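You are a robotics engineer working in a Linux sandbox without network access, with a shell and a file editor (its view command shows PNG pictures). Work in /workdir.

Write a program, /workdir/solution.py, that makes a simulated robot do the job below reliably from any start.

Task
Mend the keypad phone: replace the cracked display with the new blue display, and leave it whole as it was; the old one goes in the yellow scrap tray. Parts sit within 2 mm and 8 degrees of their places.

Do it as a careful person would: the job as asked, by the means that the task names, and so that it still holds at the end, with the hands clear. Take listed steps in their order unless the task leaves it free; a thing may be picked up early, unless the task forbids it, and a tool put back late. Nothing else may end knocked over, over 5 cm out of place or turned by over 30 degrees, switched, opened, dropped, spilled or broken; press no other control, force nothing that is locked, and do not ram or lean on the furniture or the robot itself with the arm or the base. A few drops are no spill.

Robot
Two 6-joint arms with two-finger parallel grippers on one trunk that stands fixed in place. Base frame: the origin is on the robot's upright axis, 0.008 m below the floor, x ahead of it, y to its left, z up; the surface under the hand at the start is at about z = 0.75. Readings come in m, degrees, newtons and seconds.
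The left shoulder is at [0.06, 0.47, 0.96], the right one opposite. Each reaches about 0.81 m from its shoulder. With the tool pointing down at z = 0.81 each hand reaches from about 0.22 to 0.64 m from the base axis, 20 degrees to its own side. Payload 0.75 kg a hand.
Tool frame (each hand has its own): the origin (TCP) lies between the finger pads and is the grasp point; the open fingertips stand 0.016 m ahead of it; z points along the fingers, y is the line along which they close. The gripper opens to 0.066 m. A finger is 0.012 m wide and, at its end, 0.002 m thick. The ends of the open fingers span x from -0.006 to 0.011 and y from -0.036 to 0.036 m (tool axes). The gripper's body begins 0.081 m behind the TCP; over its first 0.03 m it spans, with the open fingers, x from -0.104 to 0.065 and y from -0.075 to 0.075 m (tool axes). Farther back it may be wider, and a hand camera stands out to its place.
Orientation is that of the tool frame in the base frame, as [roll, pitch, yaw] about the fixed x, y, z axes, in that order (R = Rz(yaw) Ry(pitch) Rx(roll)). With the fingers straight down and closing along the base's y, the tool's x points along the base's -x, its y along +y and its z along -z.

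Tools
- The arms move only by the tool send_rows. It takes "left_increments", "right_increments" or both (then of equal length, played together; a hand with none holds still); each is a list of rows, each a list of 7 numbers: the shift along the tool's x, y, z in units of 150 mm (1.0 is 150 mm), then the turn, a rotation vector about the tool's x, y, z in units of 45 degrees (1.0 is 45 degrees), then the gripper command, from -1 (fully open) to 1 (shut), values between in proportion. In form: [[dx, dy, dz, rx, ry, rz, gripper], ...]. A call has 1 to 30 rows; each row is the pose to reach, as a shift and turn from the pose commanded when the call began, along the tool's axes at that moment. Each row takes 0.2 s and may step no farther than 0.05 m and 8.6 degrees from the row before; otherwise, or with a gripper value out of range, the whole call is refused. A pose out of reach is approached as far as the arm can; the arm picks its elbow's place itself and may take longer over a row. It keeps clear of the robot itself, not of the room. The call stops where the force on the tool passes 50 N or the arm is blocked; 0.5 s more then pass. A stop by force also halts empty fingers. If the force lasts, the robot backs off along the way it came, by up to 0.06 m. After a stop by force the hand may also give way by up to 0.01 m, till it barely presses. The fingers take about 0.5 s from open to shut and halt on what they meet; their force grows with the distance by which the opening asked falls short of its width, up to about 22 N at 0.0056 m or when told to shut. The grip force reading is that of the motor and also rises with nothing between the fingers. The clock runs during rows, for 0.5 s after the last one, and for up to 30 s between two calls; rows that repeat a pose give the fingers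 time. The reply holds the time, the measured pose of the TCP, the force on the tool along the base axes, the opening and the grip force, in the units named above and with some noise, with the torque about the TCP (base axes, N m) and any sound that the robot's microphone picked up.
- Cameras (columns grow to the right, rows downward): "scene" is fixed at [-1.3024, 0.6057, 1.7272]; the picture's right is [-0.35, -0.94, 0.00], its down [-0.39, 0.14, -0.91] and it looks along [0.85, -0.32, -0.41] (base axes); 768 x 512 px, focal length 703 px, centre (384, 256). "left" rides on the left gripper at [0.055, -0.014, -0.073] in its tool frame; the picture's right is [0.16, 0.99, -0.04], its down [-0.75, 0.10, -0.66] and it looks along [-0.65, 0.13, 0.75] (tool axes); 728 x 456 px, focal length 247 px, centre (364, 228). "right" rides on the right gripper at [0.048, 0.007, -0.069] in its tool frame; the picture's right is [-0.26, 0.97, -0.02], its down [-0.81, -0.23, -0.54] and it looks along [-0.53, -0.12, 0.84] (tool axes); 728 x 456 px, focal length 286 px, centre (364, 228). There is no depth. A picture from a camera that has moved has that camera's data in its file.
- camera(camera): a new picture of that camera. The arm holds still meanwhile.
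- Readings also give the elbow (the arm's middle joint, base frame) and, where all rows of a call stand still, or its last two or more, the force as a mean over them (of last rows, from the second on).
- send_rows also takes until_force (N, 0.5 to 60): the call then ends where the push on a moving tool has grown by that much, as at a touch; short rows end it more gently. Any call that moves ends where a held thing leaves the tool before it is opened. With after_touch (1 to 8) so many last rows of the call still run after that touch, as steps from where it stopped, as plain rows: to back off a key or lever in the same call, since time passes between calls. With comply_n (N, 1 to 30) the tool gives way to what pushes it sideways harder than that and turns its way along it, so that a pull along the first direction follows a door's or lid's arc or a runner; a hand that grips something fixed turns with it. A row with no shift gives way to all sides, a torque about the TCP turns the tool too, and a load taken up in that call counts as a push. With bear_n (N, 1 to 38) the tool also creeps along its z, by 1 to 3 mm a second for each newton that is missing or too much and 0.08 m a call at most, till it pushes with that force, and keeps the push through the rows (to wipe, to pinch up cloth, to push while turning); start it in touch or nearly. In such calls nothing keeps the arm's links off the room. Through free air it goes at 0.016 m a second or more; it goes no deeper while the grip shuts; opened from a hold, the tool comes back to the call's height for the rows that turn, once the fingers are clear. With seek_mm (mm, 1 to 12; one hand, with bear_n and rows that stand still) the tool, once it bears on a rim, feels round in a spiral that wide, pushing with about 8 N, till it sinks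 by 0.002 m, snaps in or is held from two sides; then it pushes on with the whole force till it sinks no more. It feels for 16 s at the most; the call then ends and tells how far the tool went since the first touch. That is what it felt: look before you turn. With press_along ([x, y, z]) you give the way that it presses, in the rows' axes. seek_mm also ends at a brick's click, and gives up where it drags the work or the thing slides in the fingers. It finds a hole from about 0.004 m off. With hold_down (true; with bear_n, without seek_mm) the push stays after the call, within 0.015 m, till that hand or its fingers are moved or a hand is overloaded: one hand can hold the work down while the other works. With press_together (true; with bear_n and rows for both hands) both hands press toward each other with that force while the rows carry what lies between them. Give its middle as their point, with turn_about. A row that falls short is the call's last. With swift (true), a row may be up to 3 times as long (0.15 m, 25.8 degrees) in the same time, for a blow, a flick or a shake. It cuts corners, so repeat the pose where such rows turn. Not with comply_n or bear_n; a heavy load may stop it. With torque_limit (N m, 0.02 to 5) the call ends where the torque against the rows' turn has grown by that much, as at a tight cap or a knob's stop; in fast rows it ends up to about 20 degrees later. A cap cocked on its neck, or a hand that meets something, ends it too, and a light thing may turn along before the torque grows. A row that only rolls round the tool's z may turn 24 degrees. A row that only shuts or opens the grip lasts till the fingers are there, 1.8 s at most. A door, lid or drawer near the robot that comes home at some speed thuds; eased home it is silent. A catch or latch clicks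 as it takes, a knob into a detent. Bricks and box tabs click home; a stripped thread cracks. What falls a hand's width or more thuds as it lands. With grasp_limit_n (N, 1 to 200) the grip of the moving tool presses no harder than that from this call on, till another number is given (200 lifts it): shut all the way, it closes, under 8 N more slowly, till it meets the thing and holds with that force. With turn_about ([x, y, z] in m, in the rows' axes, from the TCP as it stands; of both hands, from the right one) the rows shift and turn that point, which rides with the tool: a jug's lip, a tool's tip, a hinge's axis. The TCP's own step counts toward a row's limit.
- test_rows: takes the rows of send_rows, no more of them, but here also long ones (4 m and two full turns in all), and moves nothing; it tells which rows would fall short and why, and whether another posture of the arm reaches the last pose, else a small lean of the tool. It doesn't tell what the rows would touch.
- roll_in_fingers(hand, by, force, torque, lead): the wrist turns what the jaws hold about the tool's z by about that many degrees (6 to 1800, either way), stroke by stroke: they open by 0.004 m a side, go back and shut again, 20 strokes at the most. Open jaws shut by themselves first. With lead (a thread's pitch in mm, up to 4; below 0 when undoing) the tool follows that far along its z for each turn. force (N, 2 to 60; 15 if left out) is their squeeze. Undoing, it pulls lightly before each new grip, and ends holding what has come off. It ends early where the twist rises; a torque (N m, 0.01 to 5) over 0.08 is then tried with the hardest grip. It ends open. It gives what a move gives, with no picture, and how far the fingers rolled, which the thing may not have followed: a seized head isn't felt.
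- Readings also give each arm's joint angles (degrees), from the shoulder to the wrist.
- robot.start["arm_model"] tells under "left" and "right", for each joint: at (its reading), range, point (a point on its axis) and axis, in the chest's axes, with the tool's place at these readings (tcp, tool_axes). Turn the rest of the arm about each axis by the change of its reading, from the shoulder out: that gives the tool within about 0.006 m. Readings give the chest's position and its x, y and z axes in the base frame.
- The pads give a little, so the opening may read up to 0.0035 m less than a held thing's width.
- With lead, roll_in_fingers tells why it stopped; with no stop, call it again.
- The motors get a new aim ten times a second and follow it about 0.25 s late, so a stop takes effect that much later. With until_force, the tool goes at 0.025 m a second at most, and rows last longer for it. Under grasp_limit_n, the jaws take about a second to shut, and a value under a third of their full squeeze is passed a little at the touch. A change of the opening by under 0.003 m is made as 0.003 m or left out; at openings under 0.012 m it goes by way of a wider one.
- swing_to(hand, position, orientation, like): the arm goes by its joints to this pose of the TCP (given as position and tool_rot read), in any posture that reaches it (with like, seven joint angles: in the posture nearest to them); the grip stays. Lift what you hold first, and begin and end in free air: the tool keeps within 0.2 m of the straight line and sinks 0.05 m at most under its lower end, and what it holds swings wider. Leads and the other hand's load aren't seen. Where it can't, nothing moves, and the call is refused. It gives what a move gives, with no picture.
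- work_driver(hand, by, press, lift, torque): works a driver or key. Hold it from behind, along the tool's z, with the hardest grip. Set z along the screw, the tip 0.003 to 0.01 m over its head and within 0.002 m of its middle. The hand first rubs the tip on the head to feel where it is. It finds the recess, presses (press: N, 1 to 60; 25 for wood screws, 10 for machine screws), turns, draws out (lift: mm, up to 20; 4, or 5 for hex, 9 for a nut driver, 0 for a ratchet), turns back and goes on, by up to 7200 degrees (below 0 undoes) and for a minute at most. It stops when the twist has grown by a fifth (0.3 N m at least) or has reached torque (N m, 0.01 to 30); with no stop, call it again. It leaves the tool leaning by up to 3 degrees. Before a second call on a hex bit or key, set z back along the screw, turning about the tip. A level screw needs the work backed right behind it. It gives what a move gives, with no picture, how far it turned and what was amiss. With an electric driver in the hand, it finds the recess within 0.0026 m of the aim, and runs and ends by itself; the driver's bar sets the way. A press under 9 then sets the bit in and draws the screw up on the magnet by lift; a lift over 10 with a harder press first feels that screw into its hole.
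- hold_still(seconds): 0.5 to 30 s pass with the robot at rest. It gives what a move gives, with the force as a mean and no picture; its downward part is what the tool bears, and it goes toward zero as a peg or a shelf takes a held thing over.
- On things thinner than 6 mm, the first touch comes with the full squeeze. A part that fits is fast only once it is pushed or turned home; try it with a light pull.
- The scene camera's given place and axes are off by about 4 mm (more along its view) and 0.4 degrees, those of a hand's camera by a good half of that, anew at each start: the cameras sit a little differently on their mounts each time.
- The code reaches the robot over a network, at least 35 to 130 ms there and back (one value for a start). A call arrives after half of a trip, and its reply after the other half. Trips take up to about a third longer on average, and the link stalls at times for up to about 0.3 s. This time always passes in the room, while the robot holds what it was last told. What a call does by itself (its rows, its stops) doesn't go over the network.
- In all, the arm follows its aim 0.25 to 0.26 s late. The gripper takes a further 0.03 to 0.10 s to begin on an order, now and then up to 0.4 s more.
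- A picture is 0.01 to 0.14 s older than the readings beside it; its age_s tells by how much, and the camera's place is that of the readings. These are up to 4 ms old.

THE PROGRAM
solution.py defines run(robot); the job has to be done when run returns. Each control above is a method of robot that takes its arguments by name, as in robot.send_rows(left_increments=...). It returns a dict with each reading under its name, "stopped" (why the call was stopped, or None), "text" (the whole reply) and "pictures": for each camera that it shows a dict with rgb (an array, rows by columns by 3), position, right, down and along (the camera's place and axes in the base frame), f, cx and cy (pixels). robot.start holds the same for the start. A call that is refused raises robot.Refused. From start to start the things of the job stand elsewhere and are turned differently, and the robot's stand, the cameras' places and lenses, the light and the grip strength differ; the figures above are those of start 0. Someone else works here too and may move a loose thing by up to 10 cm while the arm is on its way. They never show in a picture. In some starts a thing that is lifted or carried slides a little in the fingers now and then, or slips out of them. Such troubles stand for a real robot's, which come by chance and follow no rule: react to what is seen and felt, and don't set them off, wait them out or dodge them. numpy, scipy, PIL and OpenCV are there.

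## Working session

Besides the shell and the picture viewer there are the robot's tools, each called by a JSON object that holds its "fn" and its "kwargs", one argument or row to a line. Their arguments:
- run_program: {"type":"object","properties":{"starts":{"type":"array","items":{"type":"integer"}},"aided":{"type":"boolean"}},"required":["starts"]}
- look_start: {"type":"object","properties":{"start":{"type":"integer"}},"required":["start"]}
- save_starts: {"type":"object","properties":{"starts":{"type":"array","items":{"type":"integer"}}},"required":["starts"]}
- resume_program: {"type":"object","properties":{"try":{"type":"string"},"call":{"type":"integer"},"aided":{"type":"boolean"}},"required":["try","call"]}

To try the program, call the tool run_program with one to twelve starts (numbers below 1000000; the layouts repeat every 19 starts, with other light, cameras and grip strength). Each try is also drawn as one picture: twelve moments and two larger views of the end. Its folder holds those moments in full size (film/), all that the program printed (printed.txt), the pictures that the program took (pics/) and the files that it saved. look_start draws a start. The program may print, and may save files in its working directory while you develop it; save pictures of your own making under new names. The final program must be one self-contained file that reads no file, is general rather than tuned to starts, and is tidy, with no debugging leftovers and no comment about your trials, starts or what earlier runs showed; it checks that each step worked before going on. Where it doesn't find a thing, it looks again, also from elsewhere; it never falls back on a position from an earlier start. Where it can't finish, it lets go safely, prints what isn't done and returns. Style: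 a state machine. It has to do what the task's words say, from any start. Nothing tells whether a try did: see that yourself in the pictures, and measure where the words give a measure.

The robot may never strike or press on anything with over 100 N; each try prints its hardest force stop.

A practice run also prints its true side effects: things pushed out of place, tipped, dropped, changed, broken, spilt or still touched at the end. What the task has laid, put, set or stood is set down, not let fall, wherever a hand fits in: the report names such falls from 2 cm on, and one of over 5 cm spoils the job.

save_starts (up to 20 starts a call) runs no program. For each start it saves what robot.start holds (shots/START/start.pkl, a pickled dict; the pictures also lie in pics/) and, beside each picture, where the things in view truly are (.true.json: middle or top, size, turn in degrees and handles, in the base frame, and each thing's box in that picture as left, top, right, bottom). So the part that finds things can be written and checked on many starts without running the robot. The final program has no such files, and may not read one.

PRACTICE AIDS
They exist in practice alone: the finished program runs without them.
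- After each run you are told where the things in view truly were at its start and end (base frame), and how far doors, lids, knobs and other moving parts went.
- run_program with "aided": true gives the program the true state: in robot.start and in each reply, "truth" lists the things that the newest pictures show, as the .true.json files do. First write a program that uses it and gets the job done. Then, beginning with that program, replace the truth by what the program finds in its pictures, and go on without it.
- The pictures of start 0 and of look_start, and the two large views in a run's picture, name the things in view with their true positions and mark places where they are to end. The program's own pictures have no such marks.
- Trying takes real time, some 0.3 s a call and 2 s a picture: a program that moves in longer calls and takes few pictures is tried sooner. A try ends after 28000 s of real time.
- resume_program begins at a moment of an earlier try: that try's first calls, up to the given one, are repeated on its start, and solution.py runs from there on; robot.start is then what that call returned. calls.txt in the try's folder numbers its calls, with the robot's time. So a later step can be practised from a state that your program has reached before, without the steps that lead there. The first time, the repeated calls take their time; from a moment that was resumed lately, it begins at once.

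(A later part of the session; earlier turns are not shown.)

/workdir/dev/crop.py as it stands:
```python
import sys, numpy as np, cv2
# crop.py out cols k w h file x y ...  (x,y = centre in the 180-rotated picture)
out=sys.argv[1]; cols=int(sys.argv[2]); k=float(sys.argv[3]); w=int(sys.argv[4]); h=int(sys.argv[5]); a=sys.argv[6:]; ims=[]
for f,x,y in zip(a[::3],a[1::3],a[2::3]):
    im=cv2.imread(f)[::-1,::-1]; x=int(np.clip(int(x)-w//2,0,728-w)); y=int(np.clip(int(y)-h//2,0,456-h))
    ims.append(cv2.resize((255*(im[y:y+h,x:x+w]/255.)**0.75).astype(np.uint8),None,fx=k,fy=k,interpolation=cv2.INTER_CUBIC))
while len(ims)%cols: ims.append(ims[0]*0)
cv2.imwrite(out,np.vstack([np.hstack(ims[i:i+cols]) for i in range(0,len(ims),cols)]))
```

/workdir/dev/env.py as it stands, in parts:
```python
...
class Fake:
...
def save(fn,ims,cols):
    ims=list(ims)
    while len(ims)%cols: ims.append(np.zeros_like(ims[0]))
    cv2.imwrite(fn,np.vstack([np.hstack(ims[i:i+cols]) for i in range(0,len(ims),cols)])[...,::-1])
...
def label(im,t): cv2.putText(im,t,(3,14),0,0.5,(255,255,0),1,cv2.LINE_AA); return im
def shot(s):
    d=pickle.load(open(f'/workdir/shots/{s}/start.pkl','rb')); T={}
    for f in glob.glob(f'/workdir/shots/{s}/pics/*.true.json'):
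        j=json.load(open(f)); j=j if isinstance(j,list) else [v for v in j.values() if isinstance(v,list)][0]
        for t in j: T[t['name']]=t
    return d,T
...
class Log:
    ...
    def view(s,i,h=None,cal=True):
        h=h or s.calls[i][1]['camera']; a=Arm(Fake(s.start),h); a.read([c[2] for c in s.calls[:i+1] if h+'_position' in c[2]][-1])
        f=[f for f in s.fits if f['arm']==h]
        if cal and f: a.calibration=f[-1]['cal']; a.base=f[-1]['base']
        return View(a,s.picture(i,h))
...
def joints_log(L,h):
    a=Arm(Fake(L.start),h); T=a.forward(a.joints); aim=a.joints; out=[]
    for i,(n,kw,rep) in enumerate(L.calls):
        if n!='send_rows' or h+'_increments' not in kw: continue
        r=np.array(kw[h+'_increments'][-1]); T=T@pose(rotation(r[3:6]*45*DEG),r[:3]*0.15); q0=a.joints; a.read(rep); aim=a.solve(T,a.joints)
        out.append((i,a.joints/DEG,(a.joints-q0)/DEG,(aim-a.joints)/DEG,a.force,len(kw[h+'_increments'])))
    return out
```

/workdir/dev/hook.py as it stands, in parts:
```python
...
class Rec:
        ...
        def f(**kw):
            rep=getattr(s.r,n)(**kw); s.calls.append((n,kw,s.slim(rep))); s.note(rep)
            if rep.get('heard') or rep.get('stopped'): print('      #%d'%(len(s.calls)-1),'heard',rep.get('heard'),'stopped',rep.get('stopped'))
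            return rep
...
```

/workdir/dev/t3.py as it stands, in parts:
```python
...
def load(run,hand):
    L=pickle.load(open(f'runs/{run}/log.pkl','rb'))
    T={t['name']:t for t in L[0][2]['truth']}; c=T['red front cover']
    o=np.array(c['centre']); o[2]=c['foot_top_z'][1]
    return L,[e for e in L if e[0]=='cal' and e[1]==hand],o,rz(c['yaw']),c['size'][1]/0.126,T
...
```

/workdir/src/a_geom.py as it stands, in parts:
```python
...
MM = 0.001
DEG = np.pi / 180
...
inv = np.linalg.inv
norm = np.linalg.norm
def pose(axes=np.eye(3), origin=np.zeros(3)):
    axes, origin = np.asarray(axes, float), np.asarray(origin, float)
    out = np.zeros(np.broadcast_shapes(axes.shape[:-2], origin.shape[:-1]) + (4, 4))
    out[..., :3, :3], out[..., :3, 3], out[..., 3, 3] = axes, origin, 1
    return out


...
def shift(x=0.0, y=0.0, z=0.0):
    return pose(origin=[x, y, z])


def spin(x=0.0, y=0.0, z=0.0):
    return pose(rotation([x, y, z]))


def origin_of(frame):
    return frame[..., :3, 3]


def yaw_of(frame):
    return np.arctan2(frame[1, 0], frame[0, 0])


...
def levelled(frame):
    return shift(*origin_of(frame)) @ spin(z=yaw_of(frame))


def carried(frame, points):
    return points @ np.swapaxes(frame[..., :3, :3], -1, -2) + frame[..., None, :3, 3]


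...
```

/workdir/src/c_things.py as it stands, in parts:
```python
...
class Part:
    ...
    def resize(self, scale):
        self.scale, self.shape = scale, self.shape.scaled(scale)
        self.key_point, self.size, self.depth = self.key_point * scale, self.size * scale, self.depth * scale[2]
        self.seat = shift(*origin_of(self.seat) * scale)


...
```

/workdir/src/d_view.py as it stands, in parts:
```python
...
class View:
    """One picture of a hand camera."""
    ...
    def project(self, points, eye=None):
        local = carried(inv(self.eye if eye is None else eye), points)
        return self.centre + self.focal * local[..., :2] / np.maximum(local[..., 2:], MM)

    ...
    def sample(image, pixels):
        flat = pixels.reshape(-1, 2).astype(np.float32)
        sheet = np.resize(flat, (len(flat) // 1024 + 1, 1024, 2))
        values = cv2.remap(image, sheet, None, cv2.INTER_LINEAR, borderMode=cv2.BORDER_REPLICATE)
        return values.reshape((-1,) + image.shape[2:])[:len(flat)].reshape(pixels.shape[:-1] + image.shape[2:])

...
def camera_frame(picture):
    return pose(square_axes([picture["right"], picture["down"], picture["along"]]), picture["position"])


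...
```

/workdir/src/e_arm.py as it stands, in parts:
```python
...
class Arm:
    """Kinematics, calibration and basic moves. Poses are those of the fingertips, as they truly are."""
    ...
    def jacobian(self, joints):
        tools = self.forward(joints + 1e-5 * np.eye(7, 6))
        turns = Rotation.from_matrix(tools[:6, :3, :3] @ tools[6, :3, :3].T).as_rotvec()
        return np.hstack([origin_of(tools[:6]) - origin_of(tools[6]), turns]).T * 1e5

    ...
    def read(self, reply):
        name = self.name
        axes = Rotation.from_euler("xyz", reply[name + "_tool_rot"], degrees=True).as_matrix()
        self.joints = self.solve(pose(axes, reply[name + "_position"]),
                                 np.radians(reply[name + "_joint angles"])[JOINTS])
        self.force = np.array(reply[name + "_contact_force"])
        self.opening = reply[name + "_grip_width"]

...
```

View /workdir/tmp/m1.png

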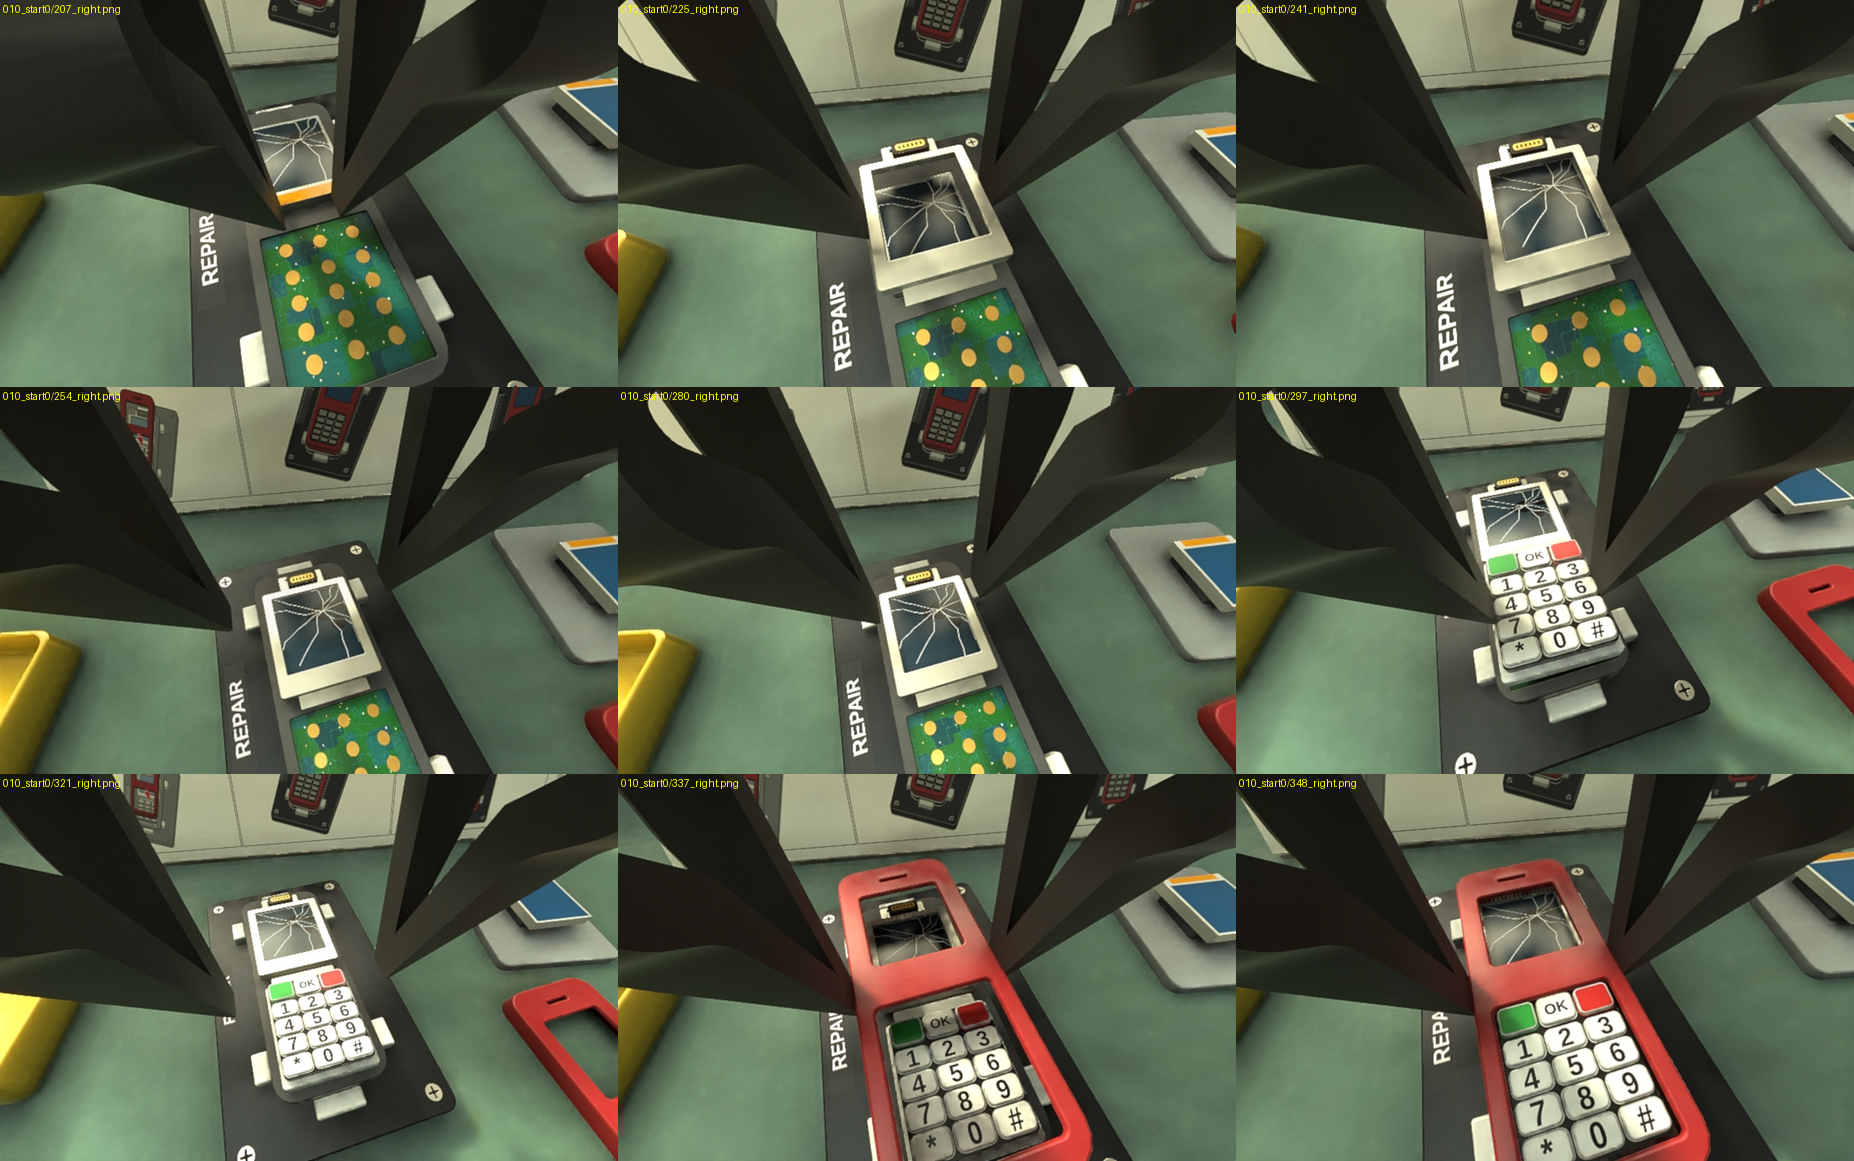

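```bash
cd /workdir && cat > dev/t21.py <<'E'
exec(open('/workdir/dev/env.py').read())
for run in ['015_start2','014_start3','014_start4','013_start1']:
    L=Log(run)
    for h in ['left','right']:
        J=joints_log(L,h)
        if len(J)<15: continue
        a=Arm(Fake(L.start),h); X=[];Y=[]
        for i,q,dq,lead,F,n in J:
            rep=L.calls[i][2]; w=np.r_[rep[h+'_contact_force'],rep[h+'_torque']]
            Y.append(-a.jacobian(q*DEG).T@w); X.append(lead*DEG)
        X=np.array(X);Y=np.array(Y); print(run,h,len(X))
        for j in range(6):
            k,b=np.polyfit(X[:,j],Y[:,j],1); print('  ',j,'K %.0f b %.2f  res %.3f  std tau %.3f lead mean %.2f std %.2f'%(k,b,(Y[:,j]-k*X[:,j]-b).std(),Y[:,j].std(),X[:,j].mean()/DEG,X[:,j].std()/DEG))
L=Log('014_start3')
for h in ['left','right']:
  J=joints_log(L,h)
  if len(J)>15:
    for r in J[8:]: print(r[0],r[5],r[2].round(2),r[3].round(2),r[4])
E
python dev/t21.py; cat runs/015_start2/printed.txt
```

```text
015_start2 right 195
   0 K 19 b 0.00  res 0.272  std tau 0.274 lead mean 0.04 std 0.09
   1 K 30 b 0.28  res 0.493  std tau 0.538 lead mean -0.15 std 0.41
   2 K 37 b -0.42  res 0.758  std tau 0.776 lead mean 0.53 std 0.26
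   3 K 8 b -0.06  res 0.100  std tau 0.104 lead mean 0.45 std 0.20
   4 K 59 b 0.17  res 0.447  std tau 0.500 lead mean -0.33 std 0.22
   5 K 1 b -0.00  res 0.023  std tau 0.024 lead mean -0.26 std 0.15
014_start3 right 27
   0 K 55 b -0.12  res 0.333  std tau 0.348 lead mean -0.02 std 0.11
   1 K -1 b -0.03  res 0.526  std tau 0.526 lead mean -0.45 std 0.76
   2 K 155 b -1.32  res 0.728  std tau 1.162 lead mean 0.47 std 0.33
   3 K 27 b -0.31  res 0.115  std tau 0.129 lead mean 0.54 std 0.13
   4 K 59 b 0.29  res 0.809  std tau 0.840 lead mean -0.33 std 0.22
   5 K 1 b -0.00  res 0.023  std tau 0.023 lead mean -0.19 std 0.17
014_start4 left 31
   0 K 59 b -0.04  res 0.266  std tau 0.294 lead mean -0.07 std 0.12
   1 K 15 b 0.21  res 0.742  std tau 0.762 lead mean -0.28 std 0.67
   2 K 96 b -0.49  res 0.691  std tau 1.023 lead mean 0.32 std 0.45
   3 K 10 b -0.14  res 0.113  std tau 0.118 lead mean 0.39 std 0.19
   4 K -33 b -0.16  res 0.681  std tau 0.696 lead mean -0.20 std 0.25
   5 K 0 b -0.01  res 0.018  std tau 0.018 lead mean -0.15 std 0.24
013_start1 left 53
   0 K 23 b -0.02  res 0.332  std tau 0.335 lead mean -0.09 std 0.12
   1 K 45 b 0.36  res 0.845  std tau 1.059 lead mean -0.35 std 0.82
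   2 K 49 b -0.13  res 0.883  std tau 0.927 lead mean 0.20 std 0.33
   3 K 9 b -0.07  res 0.096  std tau 0.097 lead mean 0.32 std 0.11
   4 K 71 b 0.17  res 0.656  std tau 0.766 lead mean -0.15 std 0.32
   5 K 1 b -0.00  res 0.024  std tau 0.024 lead mean -0.19 std 0.16
18 13 [-0.15  5.05 -7.96  0.38  2.96 80.69] [-0.03  0.17 -0.04  0.58 -0.16 -0.05] [-3.7 -4.9  0.7]
19 2 [ 0.52  1.47 -0.53  0.47 -2.57  0.71] [ 0.14  0.23 -0.15  0.71 -0.32  0.03] [-2.5 -2.8  1.8]
20 11 [-0.66  2.67  0.19 -0.76 -1.15 -1.1 ] [-0.    0.05  0.86  0.47 -0.68 -0.37] [-1.1 -1.3  0.8]
21 11 [ 0.13 -0.32  0.17  0.49 -0.41 -0.13] [-0.02  0.13  0.86  0.39 -0.43 -0.25] [1.  1.2 1.4]
22 11 [ 0.1   0.04 -0.01 -0.24  0.07  0.22] [-0.09  0.07  0.9   0.69 -0.46 -0.44] [0.6 0.6 0.3]
23 11 [-0.2  -0.06  0.38  0.4   0.05 -0.21] [ 0.1   0.09  0.55  0.44 -0.49 -0.27] [-2.4 -2.2  1.4]
24 11 [ 0.21 -0.23  0.09 -0.19 -0.48  0.11] [-0.06  0.3   0.37  0.64 -0.01 -0.35] [-0.1  0.2  1. ]
26 1 [-0.11  0.24 -0.02  0.05  0.05 -0.13] [ 0.05  0.3   0.33  0.59 -0.24 -0.21] [-1.6 -0.2  1.1]
27 1 [-0.07  0.36 -0.1   0.12 -0.06 -0.13] [ 0.13  0.19  0.37  0.47 -0.37 -0.08] [-0.8 -0.6  1.9]
28 1 [ 0.04  0.15  0.01 -0.1  -0.23  0.09] [ 0.09  0.28  0.29  0.57 -0.32 -0.17] [-1.8 -1.9  1.6]
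29 1 [-0.02  0.33 -0.    0.04 -0.05 -0.04] [ 0.11  0.19  0.23  0.52 -0.45 -0.13] [-3.1 -1.7  0.6]
31 1 [ 0.01  0.09 -0.41 -0.53  0.6   0.08] [-0.01 -0.49  0.53  0.53 -0.7  -0.08] [-2.3 -3.2  0.4]
32 4 [ 0.15 -0.01 -0.09  0.19 -0.28 -0.05] [-0.15 -0.48  0.62  0.35 -0.42 -0.03] [-0.4  0.3 -0.7]
34 1 [ 0.17  0.01 -0.25 -0.42  0.23  0.29] [-0.17 -0.41  0.37  0.42 -0.33 -0.29] [-2.5 -1.   1.8]
36 1 [ 0.01 -0.04  0.09 -0.   -0.05  0.01] [-0.18 -0.73  0.37  0.43 -0.01 -0.31] [-0.7  0.9 -0.2]
38 1 [ 0.    0.05 -0.12  0.03  0.2  -0.02] [-0.18 -1.14  0.56  0.4   0.07 -0.3 ] [ 2.1  4.  -0.7]
40 1 [ 0.   -0.03 -0.15  0.03  0.31 -0.02] [-0.18 -1.46  0.78  0.38  0.04 -0.29] [ 4.9  4.  -3.2]
42 1 [-0.   -0.23  0.2  -0.11  0.34  0.05] [-0.17 -1.58  0.64  0.5  -0.01 -0.35] [ 2.6  5.1 -1.8]
44 5 [-0.46 -1.93  0.09  0.61  1.83 -0.43] [-0.03 -1.85  1.09  0.48 -0.54 -0.  ] [ 3.8  5.2 -2.4]
one mean [ 0.27  0.01 -0.39  0.    0.1  -0.2 ] std [0. 0. 0. 0. 0. 0.] ac [0.92 0.91 0.16 0.01 0.12 0.  ]
four mean [ 0.25 -0.09 -0.51 -0.04  0.1  -0.2 ] std [0.07 0.07 0.03 0.05 0.   0.  ] ac [0.77 0.85 0.77 0.92 0.81 0.59]
still mean [ 0.07 -0.22 -0.59 -0.1   0.1  -0.2 ] std [0. 0. 0. 0. 0. 0.] ac [0. 0. 0. 0. 0. 0.]
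0 [-0.06 -0.08 -0.06 -0.   -0.06 -0.11 -0.16 -0.09 -0.02 -0.04 -0.04 -0.05 -0.15 -0.15 -0.05  0.06  0.2   0.23  0.12  0.16  0.11  0.21  0.29  0.33  0.28  0.33]
3 [ 0.4   0.51  0.5   0.4   0.15 -0.01  0.38  0.3   0.13  0.44  0.43  0.27  0.11  0.11  0.36  0.53  0.69  0.7   0.78  0.79  0.8   0.97  0.89  0.97  0.79  0.87]
4 [-0.25 -0.26 -0.53 -0.78 -0.43 -0.43 -0.7  -0.76 -1.02 -0.64 -0.83 -1.01 -0.47 -0.47 -0.09 -0.05 -0.67 -0.51 -0.25 -0.09 -0.59 -0.55 -0.27  0.08 -0.34 -0.17]
2 [ 0.48  0.29  0.39  0.4   0.18 -0.04 -0.16  0.26  0.07  0.05  0.45  0.22  0.14  0.18  0.34  0.01  0.19  0.31  0.35  0.47  0.07  0.06  0.53  0.6   0.81  0.89]
1 [-0.32 -0.58 -0.82 -1.03 -1.29 -1.53 -1.65 -1.71 -1.34 -1.7  -1.44 -1.73 -1.56 -1.56 -1.31 -1.06 -0.76 -0.47 -0.29 -0.02  0.2  -0.23 -0.01  0.14  0.01  0.2 ]
calls 209 pictures 0 real s 77
```

```bash
cd /workdir && ls runs/014_start3/film; cat > dev/t22.py <<'E'
exec(open('/workdir/dev/env.py').read())
for s in range(19):
    d,T=shot(s); f=lambda n:(T[n]['centre'],T[n]['size'],T[n]['yaw'],T[n]['tilt']) if n in T else None
    print(s,'leaf',f('leaflet'),'phone',T['red front cover']['centre'],'tray',f('yellow scrap tray')[::2],'new',f('new blue display')[::2] if f('new blue display') else None)
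print(T['leaflet']); print(T.keys())
E
python dev/t22.py
```

```text
00_0s.png
01_7s.png
02_13s.png
03_13s.png
04_20s.png
05_29s.png
06_35s.png
07_41s.png
08_46s.png
09_46s.png
10_51s.png
11_56s.png
0 leaf ([0.615, -0.121, 0.9], [0.427, 0.198, 0.301], -98.0, 0) phone [0.381, -0.06, 0.776] tray ([0.406, 0.135, 0.762], -101.0) new ([0.4, -0.235, 0.766], 83.0)
1 leaf None phone [0.475, 0.073, 0.767] tray ([0.494, 0.24, 0.756], -91.0) new ([0.503, -0.13, 0.761], -80.0)
2 leaf ([0.632, -0.02, 0.795], [0.382, 0.193, 0.241], -102.0, 0) phone [0.385, -0.028, 0.698] tray ([0.423, 0.126, 0.686], -87.0) new ([0.382, -0.184, 0.69], 92.0)
3 leaf ([0.687, -0.082, 0.802], [0.37, 0.175, 0.235], -99.0, 0) phone [0.437, -0.087, 0.705] tray ([0.494, 0.075, 0.695], -98.0) new ([0.397, -0.268, 0.699], -62.0)
4 leaf None phone [0.471, 0.094, 0.774] tray ([0.439, -0.102, 0.762], -63.0) new ([0.508, 0.267, 0.766], -78.0)
5 leaf ([0.643, -0.206, 0.899], [0.416, 0.194, 0.29], -91.0, 0) phone [0.419, -0.11, 0.78] tray ([0.473, 0.061, 0.766], -75.0) new ([0.442, -0.316, 0.77], -106.0)
6 leaf ([0.544, -0.025, 0.786], [0.37, 0.18, 0.251], -88.0, 0) phone [0.362, 0.094, 0.683] tray ([0.366, 0.276, 0.672], -85.0) new ([0.333, -0.042, 0.676], -117.0)
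7 leaf None phone [0.472, -0.082, 0.72] tray ([0.488, 0.056, 0.71], -100.0) new ([0.404, -0.278, 0.714], 137.0)
8 leaf ([0.735, -0.018, 0.863], [0.403, 0.193, 0.295], -94.0, 0) phone [0.41, -0.07, 0.741] tray ([0.436, 0.105, 0.727], -108.0) new ([0.455, -0.248, 0.731], 53.0)
9 leaf ([0.683, 0.137, 0.832], [0.422, 0.179, 0.257], -88.0, 0) phone [0.427, 0.032, 0.726] tray ([0.456, 0.225, 0.714], -66.0) new ([0.415, -0.138, 0.719], 141.0)
10 leaf ([0.742, 0.151, 0.866], [0.485, 0.205, 0.271], -84.0, 0) phone [0.415, 0.055, 0.755] tray ([0.458, 0.266, 0.743], -83.0) new ([0.411, -0.204, 0.747], -132.0)
11 leaf None phone [0.506, -0.104, 0.702] tray ([0.523, 0.074, 0.691], -92.0) new ([0.435, -0.274, 0.695], -69.0)
12 leaf ([0.628, 0.138, 0.797], [0.44, 0.197, 0.264], -82.0, 0) phone [0.379, 0.061, 0.689] tray ([0.418, 0.218, 0.676], -68.0) new ([0.376, -0.116, 0.68], -65.0)
13 leaf None phone [0.496, -0.11, 0.76] tray ([0.457, -0.333, 0.746], 27.0) new ([0.525, 0.066, 0.751], -162.0)
14 leaf ([0.597, -0.133, 0.856], [0.41, 0.19, 0.282], -100.0, 0) phone [0.369, -0.12, 0.74] tray ([0.405, 0.048, 0.727], -83.0) new ([0.339, -0.243, 0.732], 96.0)
15 leaf None phone [0.461, -0.13, 0.776] tray ([0.489, -0.248, 0.763], 179.0) new ([0.492, 0.034, 0.768], -89.0)
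16 leaf None phone [0.435, 0.079, 0.68] tray ([0.458, 0.22, 0.67], -97.0) new ([0.477, -0.081, 0.674], 42.0)
17 leaf ([0.678, 0.069, 0.904], [0.42, 0.208, 0.297], -83.0, 0) phone [0.409, 0.082, 0.78] tray ([0.447, 0.261, 0.766], -94.0) new ([0.358, -0.055, 0.771], 97.0)
18 leaf ([0.668, -0.09, 0.882], [0.405, 0.207, 0.284], -88.0, 0) phone [0.391, -0.098, 0.765] tray ([0.436, 0.096, 0.752], -100.0) new ([0.379, -0.256, 0.756], 103.0)
{'name': 'leaflet', 'centre': [0.668, -0.09, 0.882], 'size': [0.405, 0.207, 0.284], 'yaw': -88.0, 'tilt': 0, 'foot_top_z': [0.74, 1.024], 'box': [131, 261, 370, 456]}
dict_keys(['new blue display', 'white keypad', 'keypad phone body', 'steel display clamp', 'red front cover', 'cracked display', 'scrap', 'spare part board', 'yellow scrap tray', 'leaflet', 'brass thumb nut', 'yellow screen adapter'])
```

View /workdir/runs/014_start3/film.png

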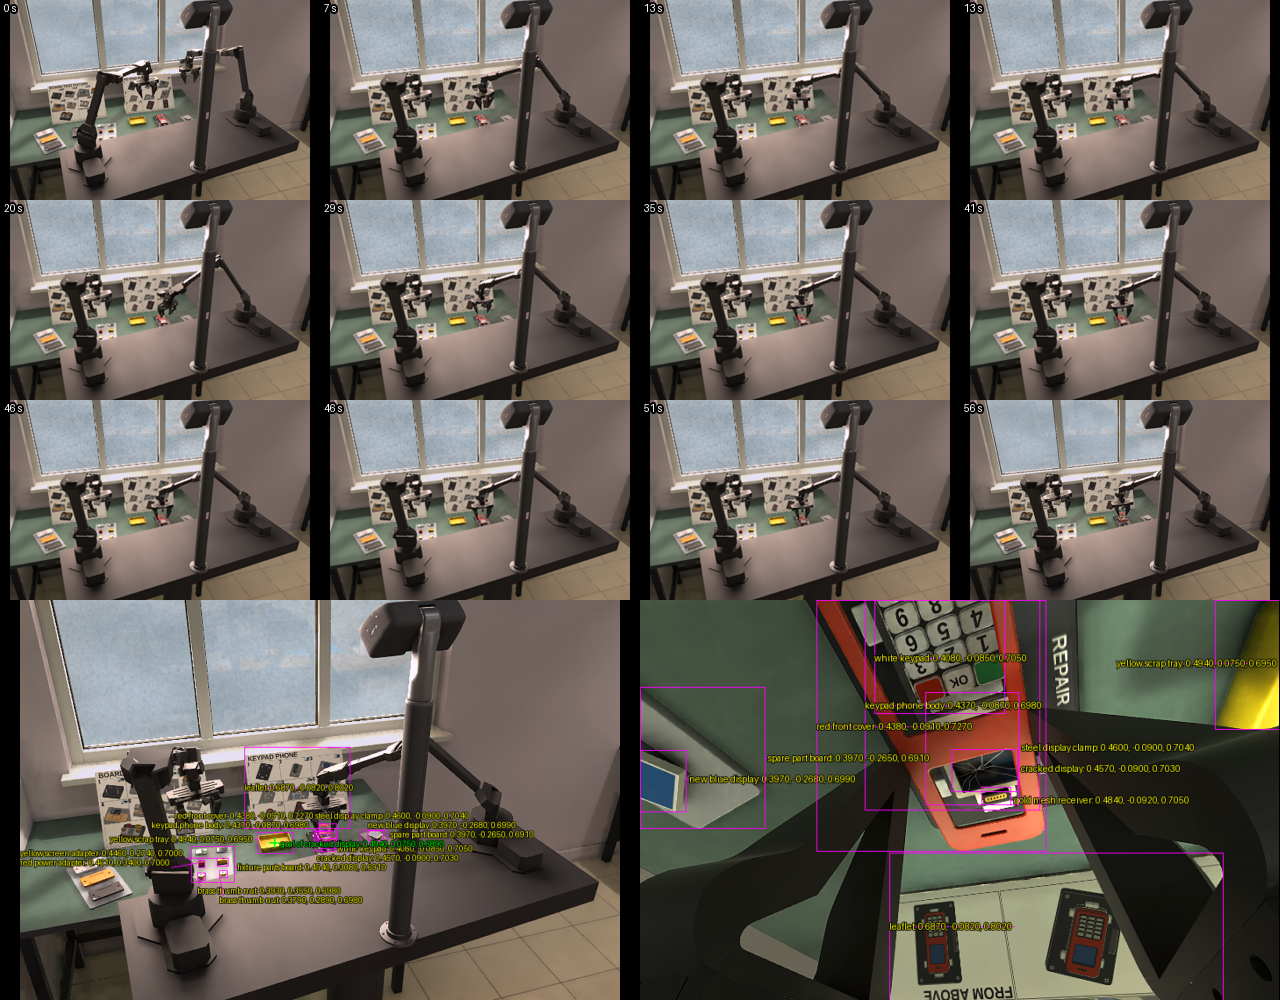

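```bash
cd /workdir && python - <<'E'
import cv2, numpy as np, json
ims=[]
for f in ['runs/014_start3/film/04_20s.png','runs/014_start3/film/02_13s.png','runs/014_start3/film/11_56s.png']:
    im=cv2.imread(f); print(im.shape); h,w=im.shape[:2]
    ims.append(cv2.resize((255*(im[int(h*.33):int(h*.68),int(w*.42):int(w*.68)]/255.)**0.7).astype(np.uint8),(600,540),interpolation=cv2.INTER_CUBIC))
cv2.imwrite('tmp/m0.png',np.hstack(ims))
c=json.load(open('start0/pics/000_scene.json')); print(c)
E
cat > dev/t23.py <<'E'
exec(open('/workdir/dev/env.py').read())
d,T=shot(0); p=d['pictures']['scene']; E=camera_frame(p)
for z in (0.80,0.82,0.833,0.85):
  for px in [(168,356),(191,472),(710,348)]:
    r=E[:3,:3]@[(px[0]-p['cx'])/p['f'],(px[1]-p['cy'])/p['f'],1]; print(z,E[:3,3]+r*(z-E[2,3])/r[2],end=' ')
  p2=d['pictures']['left']; E2=camera_frame(p2)
  for px in [(728-0,456-422),(728-130,456-453)]:
    r=E2[:3,:3]@[(px[0]-p2['cx'])/p2['f'],(px[1]-p2['cy'])/p2['f'],1]; print(E2[:3,3]+r*(z-E2[2,3])/r[2],end=' ')
  print()
E
python dev/t23.py
```

```text
(400, 640, 3)
(400, 640, 3)
(400, 640, 3)
{'position': [-1.3024, 0.6057, 1.7272], 'right': [-0.3475, -0.9377, 0.0], 'down': [-0.3873, 0.1435, -0.9107], 'along': [0.854, -0.3165, -0.413], 'f': 703.4, 'cx': 384.0, 'cy': 256.0, 'age_s': 0.039}
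0.8 [0.245 0.592 0.8  ] 0.8 [-0.191  0.585  0.8  ] 0.8 [-0.183 -0.67   0.8  ] [0.169 0.52  0.8  ] [0.17  0.341 0.8  ] 
0.82 [0.212 0.592 0.82 ] 0.82 [-0.215  0.586  0.82 ] 0.82 [-0.207 -0.643  0.82 ] [0.172 0.494 0.82 ] [0.173 0.326 0.82 ] 
0.833 [0.19  0.592 0.833] 0.833 [-0.23   0.586  0.833] 0.833 [-0.223 -0.625  0.833] [0.174 0.478 0.833] [0.175 0.316 0.833] 
0.85 [0.162 0.593 0.85 ] 0.85 [-0.251  0.587  0.85 ] 0.85 [-0.244 -0.601  0.85 ] [0.177 0.456 0.85 ] [0.177 0.303 0.85 ] 
```

View /workdir/tmp/m0.png

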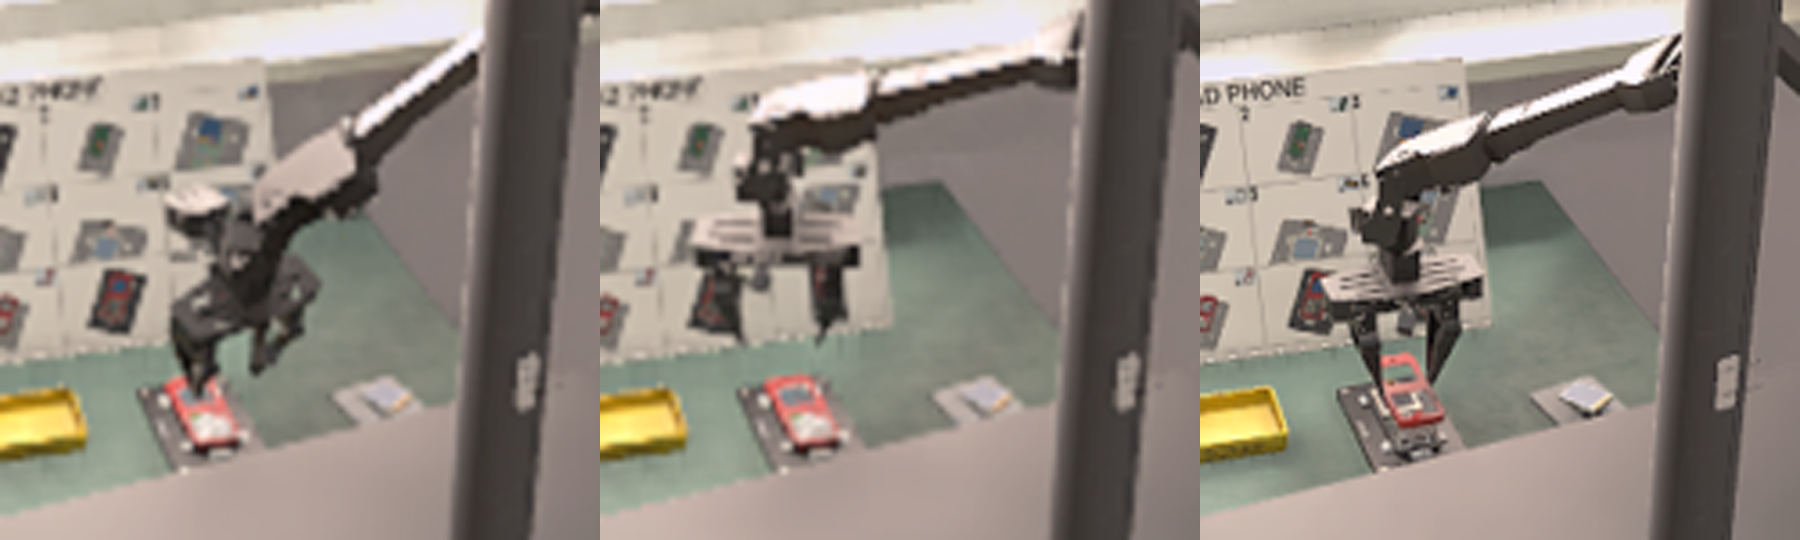

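```bash
cd /workdir && P=runs/007_start0/pics; python dev/crop.py tmp/m0.png 3 1.7 380 330 $P/069_right.png 380 290 $P/097_right.png 380 290 $P/140_right.png 380 290 $P/183_right.png 380 290 $P/185_right.png 380 290 $P/083_right.png 380 290; cat dev/refine.py dev/t15.py
```

```text
# generic refinement of outline numbers: items=(view, builder(P)->Shape, frame, scale key)
from env import *
src=open('/workdir/src/b_shapes.py').read().replace("count = 2 * int(np.sqrt(length + width) * 2.2)","count = 48 if length+width>50 else 24 if length+width>16 else 12")
exec(src)
def refine(P,items,fixed=(),rounds=4,slacks=(3,2,2,2)):
    keys=[k for k in P if k not in fixed]
    for rd in range(rounds):
        H=np.eye(len(keys))*0.5; g=np.zeros(len(keys)); rr=[]
        cache={}
        for it in items:
            v,b,T=it[:3]
            if b not in cache: cache[b]=(b(P),[b({**P,k:P[k]+0.01}) for k in keys])
            S,dS=cache[b]
            f=v.fit(S,T,(5*MM,5*MM,3*DEG,3*DEG),(slacks[rd],2)); T=it[2]=f.frame; it[3:]=[f]
            pts,_,_=v.trace(S,T); E,_=v.edges(S,T,slacks[rd]); idx=np.array([np.abs(pts-p).sum(1).argmin() for p in E.points]); eye=inv(T)@v.eye
            r=E.misses(eye); foot=(pts-S.points)[idx,2]<0
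            def m(S2): return Edges(v,S2.points[idx]-(foot*np.abs(S2.walls[idx]))[:,None]*[0,0,1],E.pixels,E.outward).misses(eye)
            A=np.stack([(m(s)-r)/0.01 for s in dS],1); B=np.stack([(E.misses(inv(nudged(T,d))@v.eye)-r)/1e-5 for d in np.eye(6)*1e-5],1)
            w=np.sqrt(4/(1+(r/(2.0 if rd==0 else 1.0))**2)**2); A*=w[:,None]; B*=w[:,None]; rw=r*w
            Q=np.linalg.qr(B)[0]; A-=Q@(Q.T@A); H+=A.T@A; g+=A.T@rw; rr.append(r)
        d=-np.linalg.solve(H,g)
        for k,x in zip(keys,d): P[k]+=x
        print('round',rd,'median miss',np.median(np.abs(np.concatenate(rr))).round(3),'step',np.abs(d).max().round(2))
    sd=np.sqrt(np.diag(np.linalg.inv(H)))
    print(', '.join(f'{k}={P[k]:.2f}'+(f'(+-{s:.1f})' if s>0.1 else '') for k,s in zip(keys,sd)))
P0=dict(pl=164,pw=103,pr=5,pz=-10,ph=11.5,sx=75.3,sy=43.3,sz=-10,sr=3.7,cz=10,cl=126,cw=52,cr=10,ch=10,w1x=25.7,w1l=38,w1w=35,w1r=2,wz=0,wh=2,w2x=-31.3,w2l=46,w2w=40,w2r=3,
 kz=9,kx=16.5,ky=12.8,kl=8,kw=10.5,kr=1.5,g8=-10.5,g0=-19,gl=5.5,gw=3.8,gy=0,z6=93.)
def holder(p): return Shape.of([Outline(0,0,p['pz'],p['pl'],p['pw'],p['pr'],BLACK,p['ph'])]+[disc(x*p['sx'],y*p['sy'],p['sz'],p['sr'],PALE) for x in(-1,1) for y in(-1,1)])
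def cover(p): return Shape.of([Outline(0,0,0,p['cl'],p['cw'],p['cr'],RED,p['ch']),Outline(p['w1x'],0,p['wz'],p['w1l'],p['w1w'],p['w1r'],less(RED),-p['wh']),Outline(p['w2x'],0,p['wz'],p['w2l'],p['w2w'],p['w2r'],less(RED),-p['wh'])])
def keypad(p): return Shape.of([Outline(p['kx'],p['ky'],0,p['kl'],p['kw'],p['kr'],GREEN),Outline(p['kx'],-p['ky'],0,p['kl'],p['kw'],p['kr'],RED),Outline(p['g8'],p['gy'],0,p['gl'],p['gw'],1.5,DARK),Outline(p['g0'],p['gy'],0,p['gl'],p['gw'],1.8,DARK)])
def closed(p): return holder(p)+cover(p).moved(shift(z=p['cz']*MM))+keypad(p).moved(shift(-31*MM,0,p['kz']*MM))
from refine import *
items=[]; B={0:closed,6:lambda p:closed(p).scaled(np.array([1,1,p['z6']/100])*0.889)}
for s in [0,6]:
    d,T=shot(s); L=pickle.load(open(f'runs/003_start{s}/log.pkl','rb')); c=T['keypad phone body']
    for e in L:
        if e[0]!='cal': continue
        h=e[1]; a=Arm(Fake(d),h); a.read(e[3]); v=View(a,e[2]['pictures'][h])
        f=v.search(B[s](P0),(RED,np.array([-1,0,9])*MM),c['foot_top_z'][1]+np.array([-.012,0,.012]),np.array(c['centre']),0.06,(10*MM,20*MM,3*DEG,10*DEG))
        if f: items.append([v,B[s],f.frame])
print(len(items))
import t16; P=dict(t16.P0); refine(P,items,fixed=["cl","cz"],slacks=(4,3,2,2))
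```

View /workdir/tmp/m0.png

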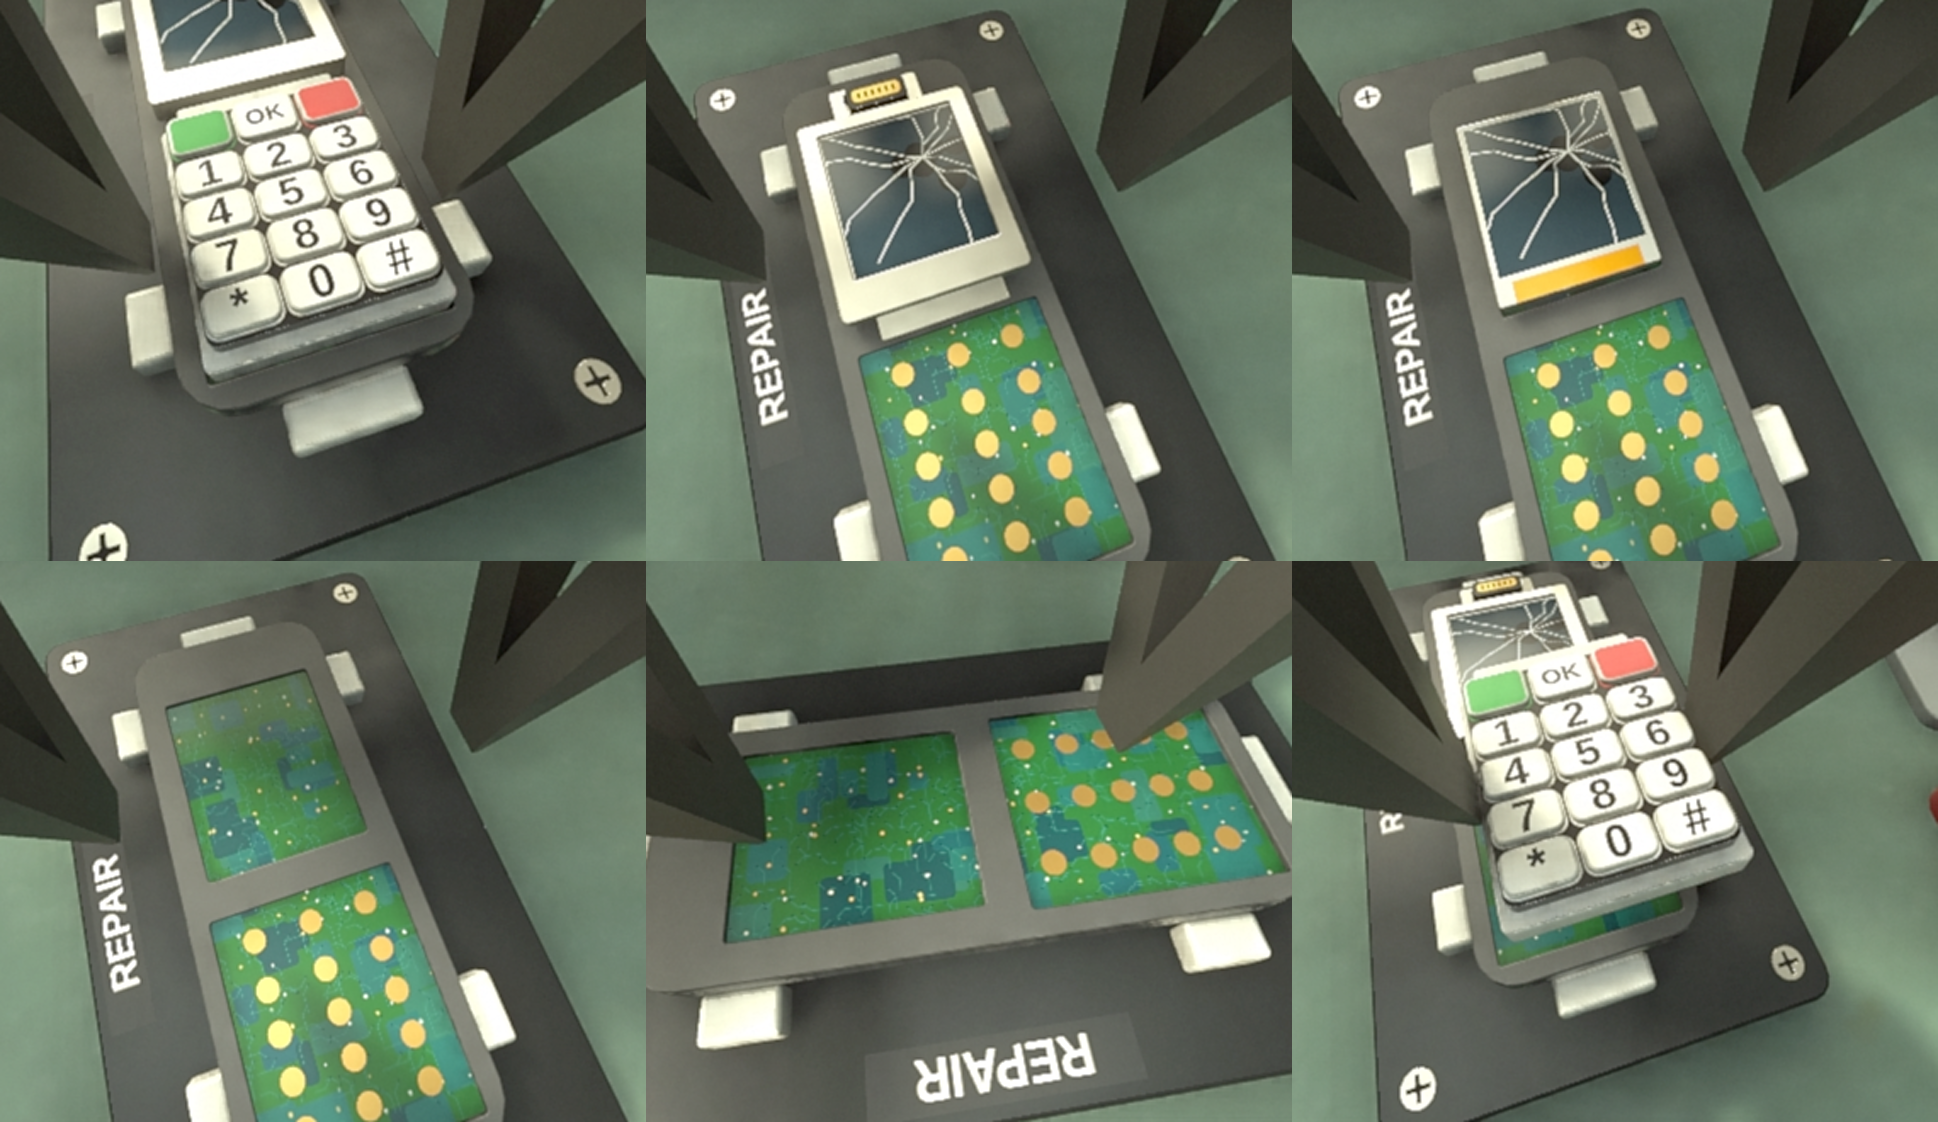

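```bash
cd /workdir && cat > src/f_table.py <<'E'
# ---------------------------------------------------------------- the table

CELL = 4 * MM
TRAY_SIZE = np.array([105, 80, 20]) * MM
TRAY_FLOOR = 4 * MM


def box_mean(cells, size, yaw):
    """For each cell, the mean over a box of this size and yaw around it."""
    reach = np.arange(-25, 26) * CELL
    local = np.stack(np.meshgrid(reach, reach, indexing="ij"), -1) @ spin(z=yaw)[:2, :2]
    box = np.all(np.abs(local) <= size[:2] / 2, -1)
    return cv2.filter2D(np.float32(cells), -1, np.float32(box) / box.sum(), borderType=cv2.BORDER_CONSTANT)


class Table:
    """A map of the table top: where it is bare, and where it is yellow."""

    def __init__(self, height):
        self.height = height
        x, y = np.meshgrid(np.arange(0.18, 0.68, CELL), np.arange(-0.6, 0.6, CELL), indexing="ij")
        self.points = np.stack([x, y, np.full_like(x, height)], -1)
        self.forget()

    def forget(self):
        self.bare = np.zeros(self.points.shape[:2], bool)
        self.yellow = np.zeros(self.points.shape[:2])

    def colours(self, view, height):
        pixels = view.project(self.points + [0, 0, height])
        steep = norm(self.points - origin_of(view.eye), axis=-1) < 1.7 * (view.eye[2, 3] - self.height)
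        return (steep & (view.sample(view.clear, pixels) > 0.99), *np.moveaxis(view.sample(view.log, pixels), -1, 0))

    def note_bare(self, view):
        seen, red, green, _ = self.colours(view, 0)
        if seen.any():
            greenish = seen & (green - red > np.percentile((green - red)[seen], 85) - 0.11)
            self.bare |= greenish & (green > np.median(green[greenish]) - 0.7)

    def note_yellow(self, view):
        votes = []
        for height in (TRAY_FLOOR, TRAY_SIZE[2]):
            seen, red, green, blue = self.colours(view, height)
            votes.append(seen * np.where((green - blue > 0.45) & (np.abs(red - green - 0.15) < 0.3), 1, -1))
        votes = np.min(votes, axis=0)
        self.yellow = np.where(votes != 0, votes, self.yellow)

    def under(self, frame, size):
        local = carried(inv(levelled(frame)), self.points)
        return np.all(np.abs(local[..., :2]) <= size[:2] / 2, -1)

    def tray(self):
        """The middle of the tray's floor, with x along its long side; None if it is not on the map."""
        yaws = np.arange(0, 180, 10) * DEG
        scores = np.array([box_mean(self.yellow, TRAY_SIZE, yaw) for yaw in yaws])
        if scores.max() < 0.3:
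            return None
        turn, row, column = np.nonzero(scores > scores.max() - 0.04)
        yaw = np.angle(np.exp(2j * yaws[turn]).sum()) / 2
        return shift(*self.points[row, column].mean(0)) @ shift(z=TRAY_FLOOR) @ spin(z=yaw)

    def spots(self, size, taken):
        """Poses on the table at which a box of this size finds room."""
        free = (cv2.medianBlur(np.uint8(self.bare), 3) > 0) & ~taken
        return np.concatenate([pose(spin(z=yaw)[:3, :3], self.points[box_mean(free, size, yaw) > 0.999])
                               for yaw in np.arange(-90, 91, 15) * DEG])


E
cat > dev/t24.py <<'E'
exec(open('/workdir/dev/env.py').read())
ims=[]
def mapim(t,spots=None):
    im=np.zeros(t.bare.shape+(3,),np.uint8); im[t.bare]=(60,130,80); im[t.yellow>0]=(230,200,0)
    if spots is not None and len(spots):
        ij=np.round((origin_of(spots)[:,:2]-[0.18,-0.6])/CELL).astype(int); im[ij[:,0],ij[:,1]]=(160,255,200)
    return cv2.resize(im[::-1,::-1],None,fx=1.5,fy=1.5,interpolation=cv2.INTER_NEAREST)
if __name__=='__main__':
  for s in range(19):
    d,T=shot(s); tr=T['yellow scrap tray']; t=Table(tr['foot_top_z'][0]); t0=time.time()
    for h in ['left','right']:
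        v=View(Arm(Fake(d),h),d['pictures'][h]); t.note_bare(v); t.note_yellow(v)
    f=t.tray(); sp=t.spots(np.array([0.08,0.08]),np.zeros_like(t.bare))
    print(s,tr['size'],None if f is None else (origin_of(f)[:2]-tr['centre'][:2],round((yaw_of(f)/DEG-tr['yaw']+90)%180-90)),round(time.time()-t0,2), T['spare part board']['size'])
    ims.append(label(mapim(t,sp),str(s)))
  save('/workdir/tmp/m0.png',ims,4)
  d,T=shot(0); v=View(Arm(Fake(d),'left'),d['pictures']['left']); p=d['pictures']['scene']; E=camera_frame(p)
  for px,z in [((322,171),1.05),((329,283),0.75)]:
    r=E[:3,:3]@[(px[0]-p['cx'])/p['f'],(px[1]-p['cy'])/p['f'],1]; print(z,E[:3,3]+r*(z-E[2,3])/r[2])
E
python dev/t24.py
```

```text
0 [0.12, 0.09, 0.025] (array([-0.017, -0.018]), -1) 0.12 [0.079, 0.094, 0.013]
1 [0.115, 0.086, 0.024] (array([0.016, 0.007]), 1) 0.11 [0.077, 0.099, 0.014]
2 [0.11, 0.083, 0.022] (array([-0.003, -0.004]), 7) 0.11 [0.07, 0.081, 0.012]
3 [0.109, 0.082, 0.021] (array([0.022, 0.008]), 1) 0.1 [0.074, 0.088, 0.012]
4 [0.118, 0.094, 0.024] (array([0.001, 0.   ]), 3) 0.11 [0.088, 0.088, 0.013]
5 [0.112, 0.093, 0.023] (array([ 0.027, -0.003]), -4) 0.11 [0.079, 0.096, 0.013]
6 [0.096, 0.08, 0.022] (array([-0.005,  0.007]), -1) 0.11 [0.07, 0.079, 0.013]
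7 [0.103, 0.08, 0.021] (array([ 0.002, -0.004]), -78) 0.11 [0.079, 0.093, 0.012]
8 [0.116, 0.086, 0.024] (array([0.014, 0.008]), 3) 0.12 [0.078, 0.088, 0.013]
9 [0.11, 0.085, 0.021] (array([0.005, 0.003]), -8) 0.11 [0.081, 0.087, 0.013]
10 [0.109, 0.09, 0.025] (array([0.035, 0.007]), -15) 0.11 [0.09, 0.091, 0.014]
11 [0.107, 0.081, 0.019] (array([-0.009, -0.023]), 6) 0.11 [0.073, 0.079, 0.012]
12 [0.109, 0.087, 0.022] (array([-0.011, -0.004]), 3) 0.1 [0.082, 0.086, 0.012]
13 [0.115, 0.09, 0.023] (array([ 0.015, -0.017]), 1) 0.1 [0.082, 0.09, 0.014]
14 [0.109, 0.09, 0.023] (array([0.008, 0.017]), 4) 0.1 [0.086, 0.094, 0.013]
15 [0.126, 0.089, 0.022] (array([0.005, 0.005]), 2) 0.1 [0.088, 0.092, 0.014]
16 [0.097, 0.08, 0.021] (array([ 0.008, -0.017]), -3) 0.09 [0.071, 0.078, 0.011]
17 [0.108, 0.088, 0.022] (array([-0.005, -0.001]), 14) 0.09 [0.087, 0.095, 0.013]
18 [0.119, 0.093, 0.024] (array([0.004, 0.018]), 0) 0.1 [0.085, 0.097, 0.012]
1.05 [0.78  0.044 1.05 ]
0.75 [0.587 0.087 0.75 ]
```

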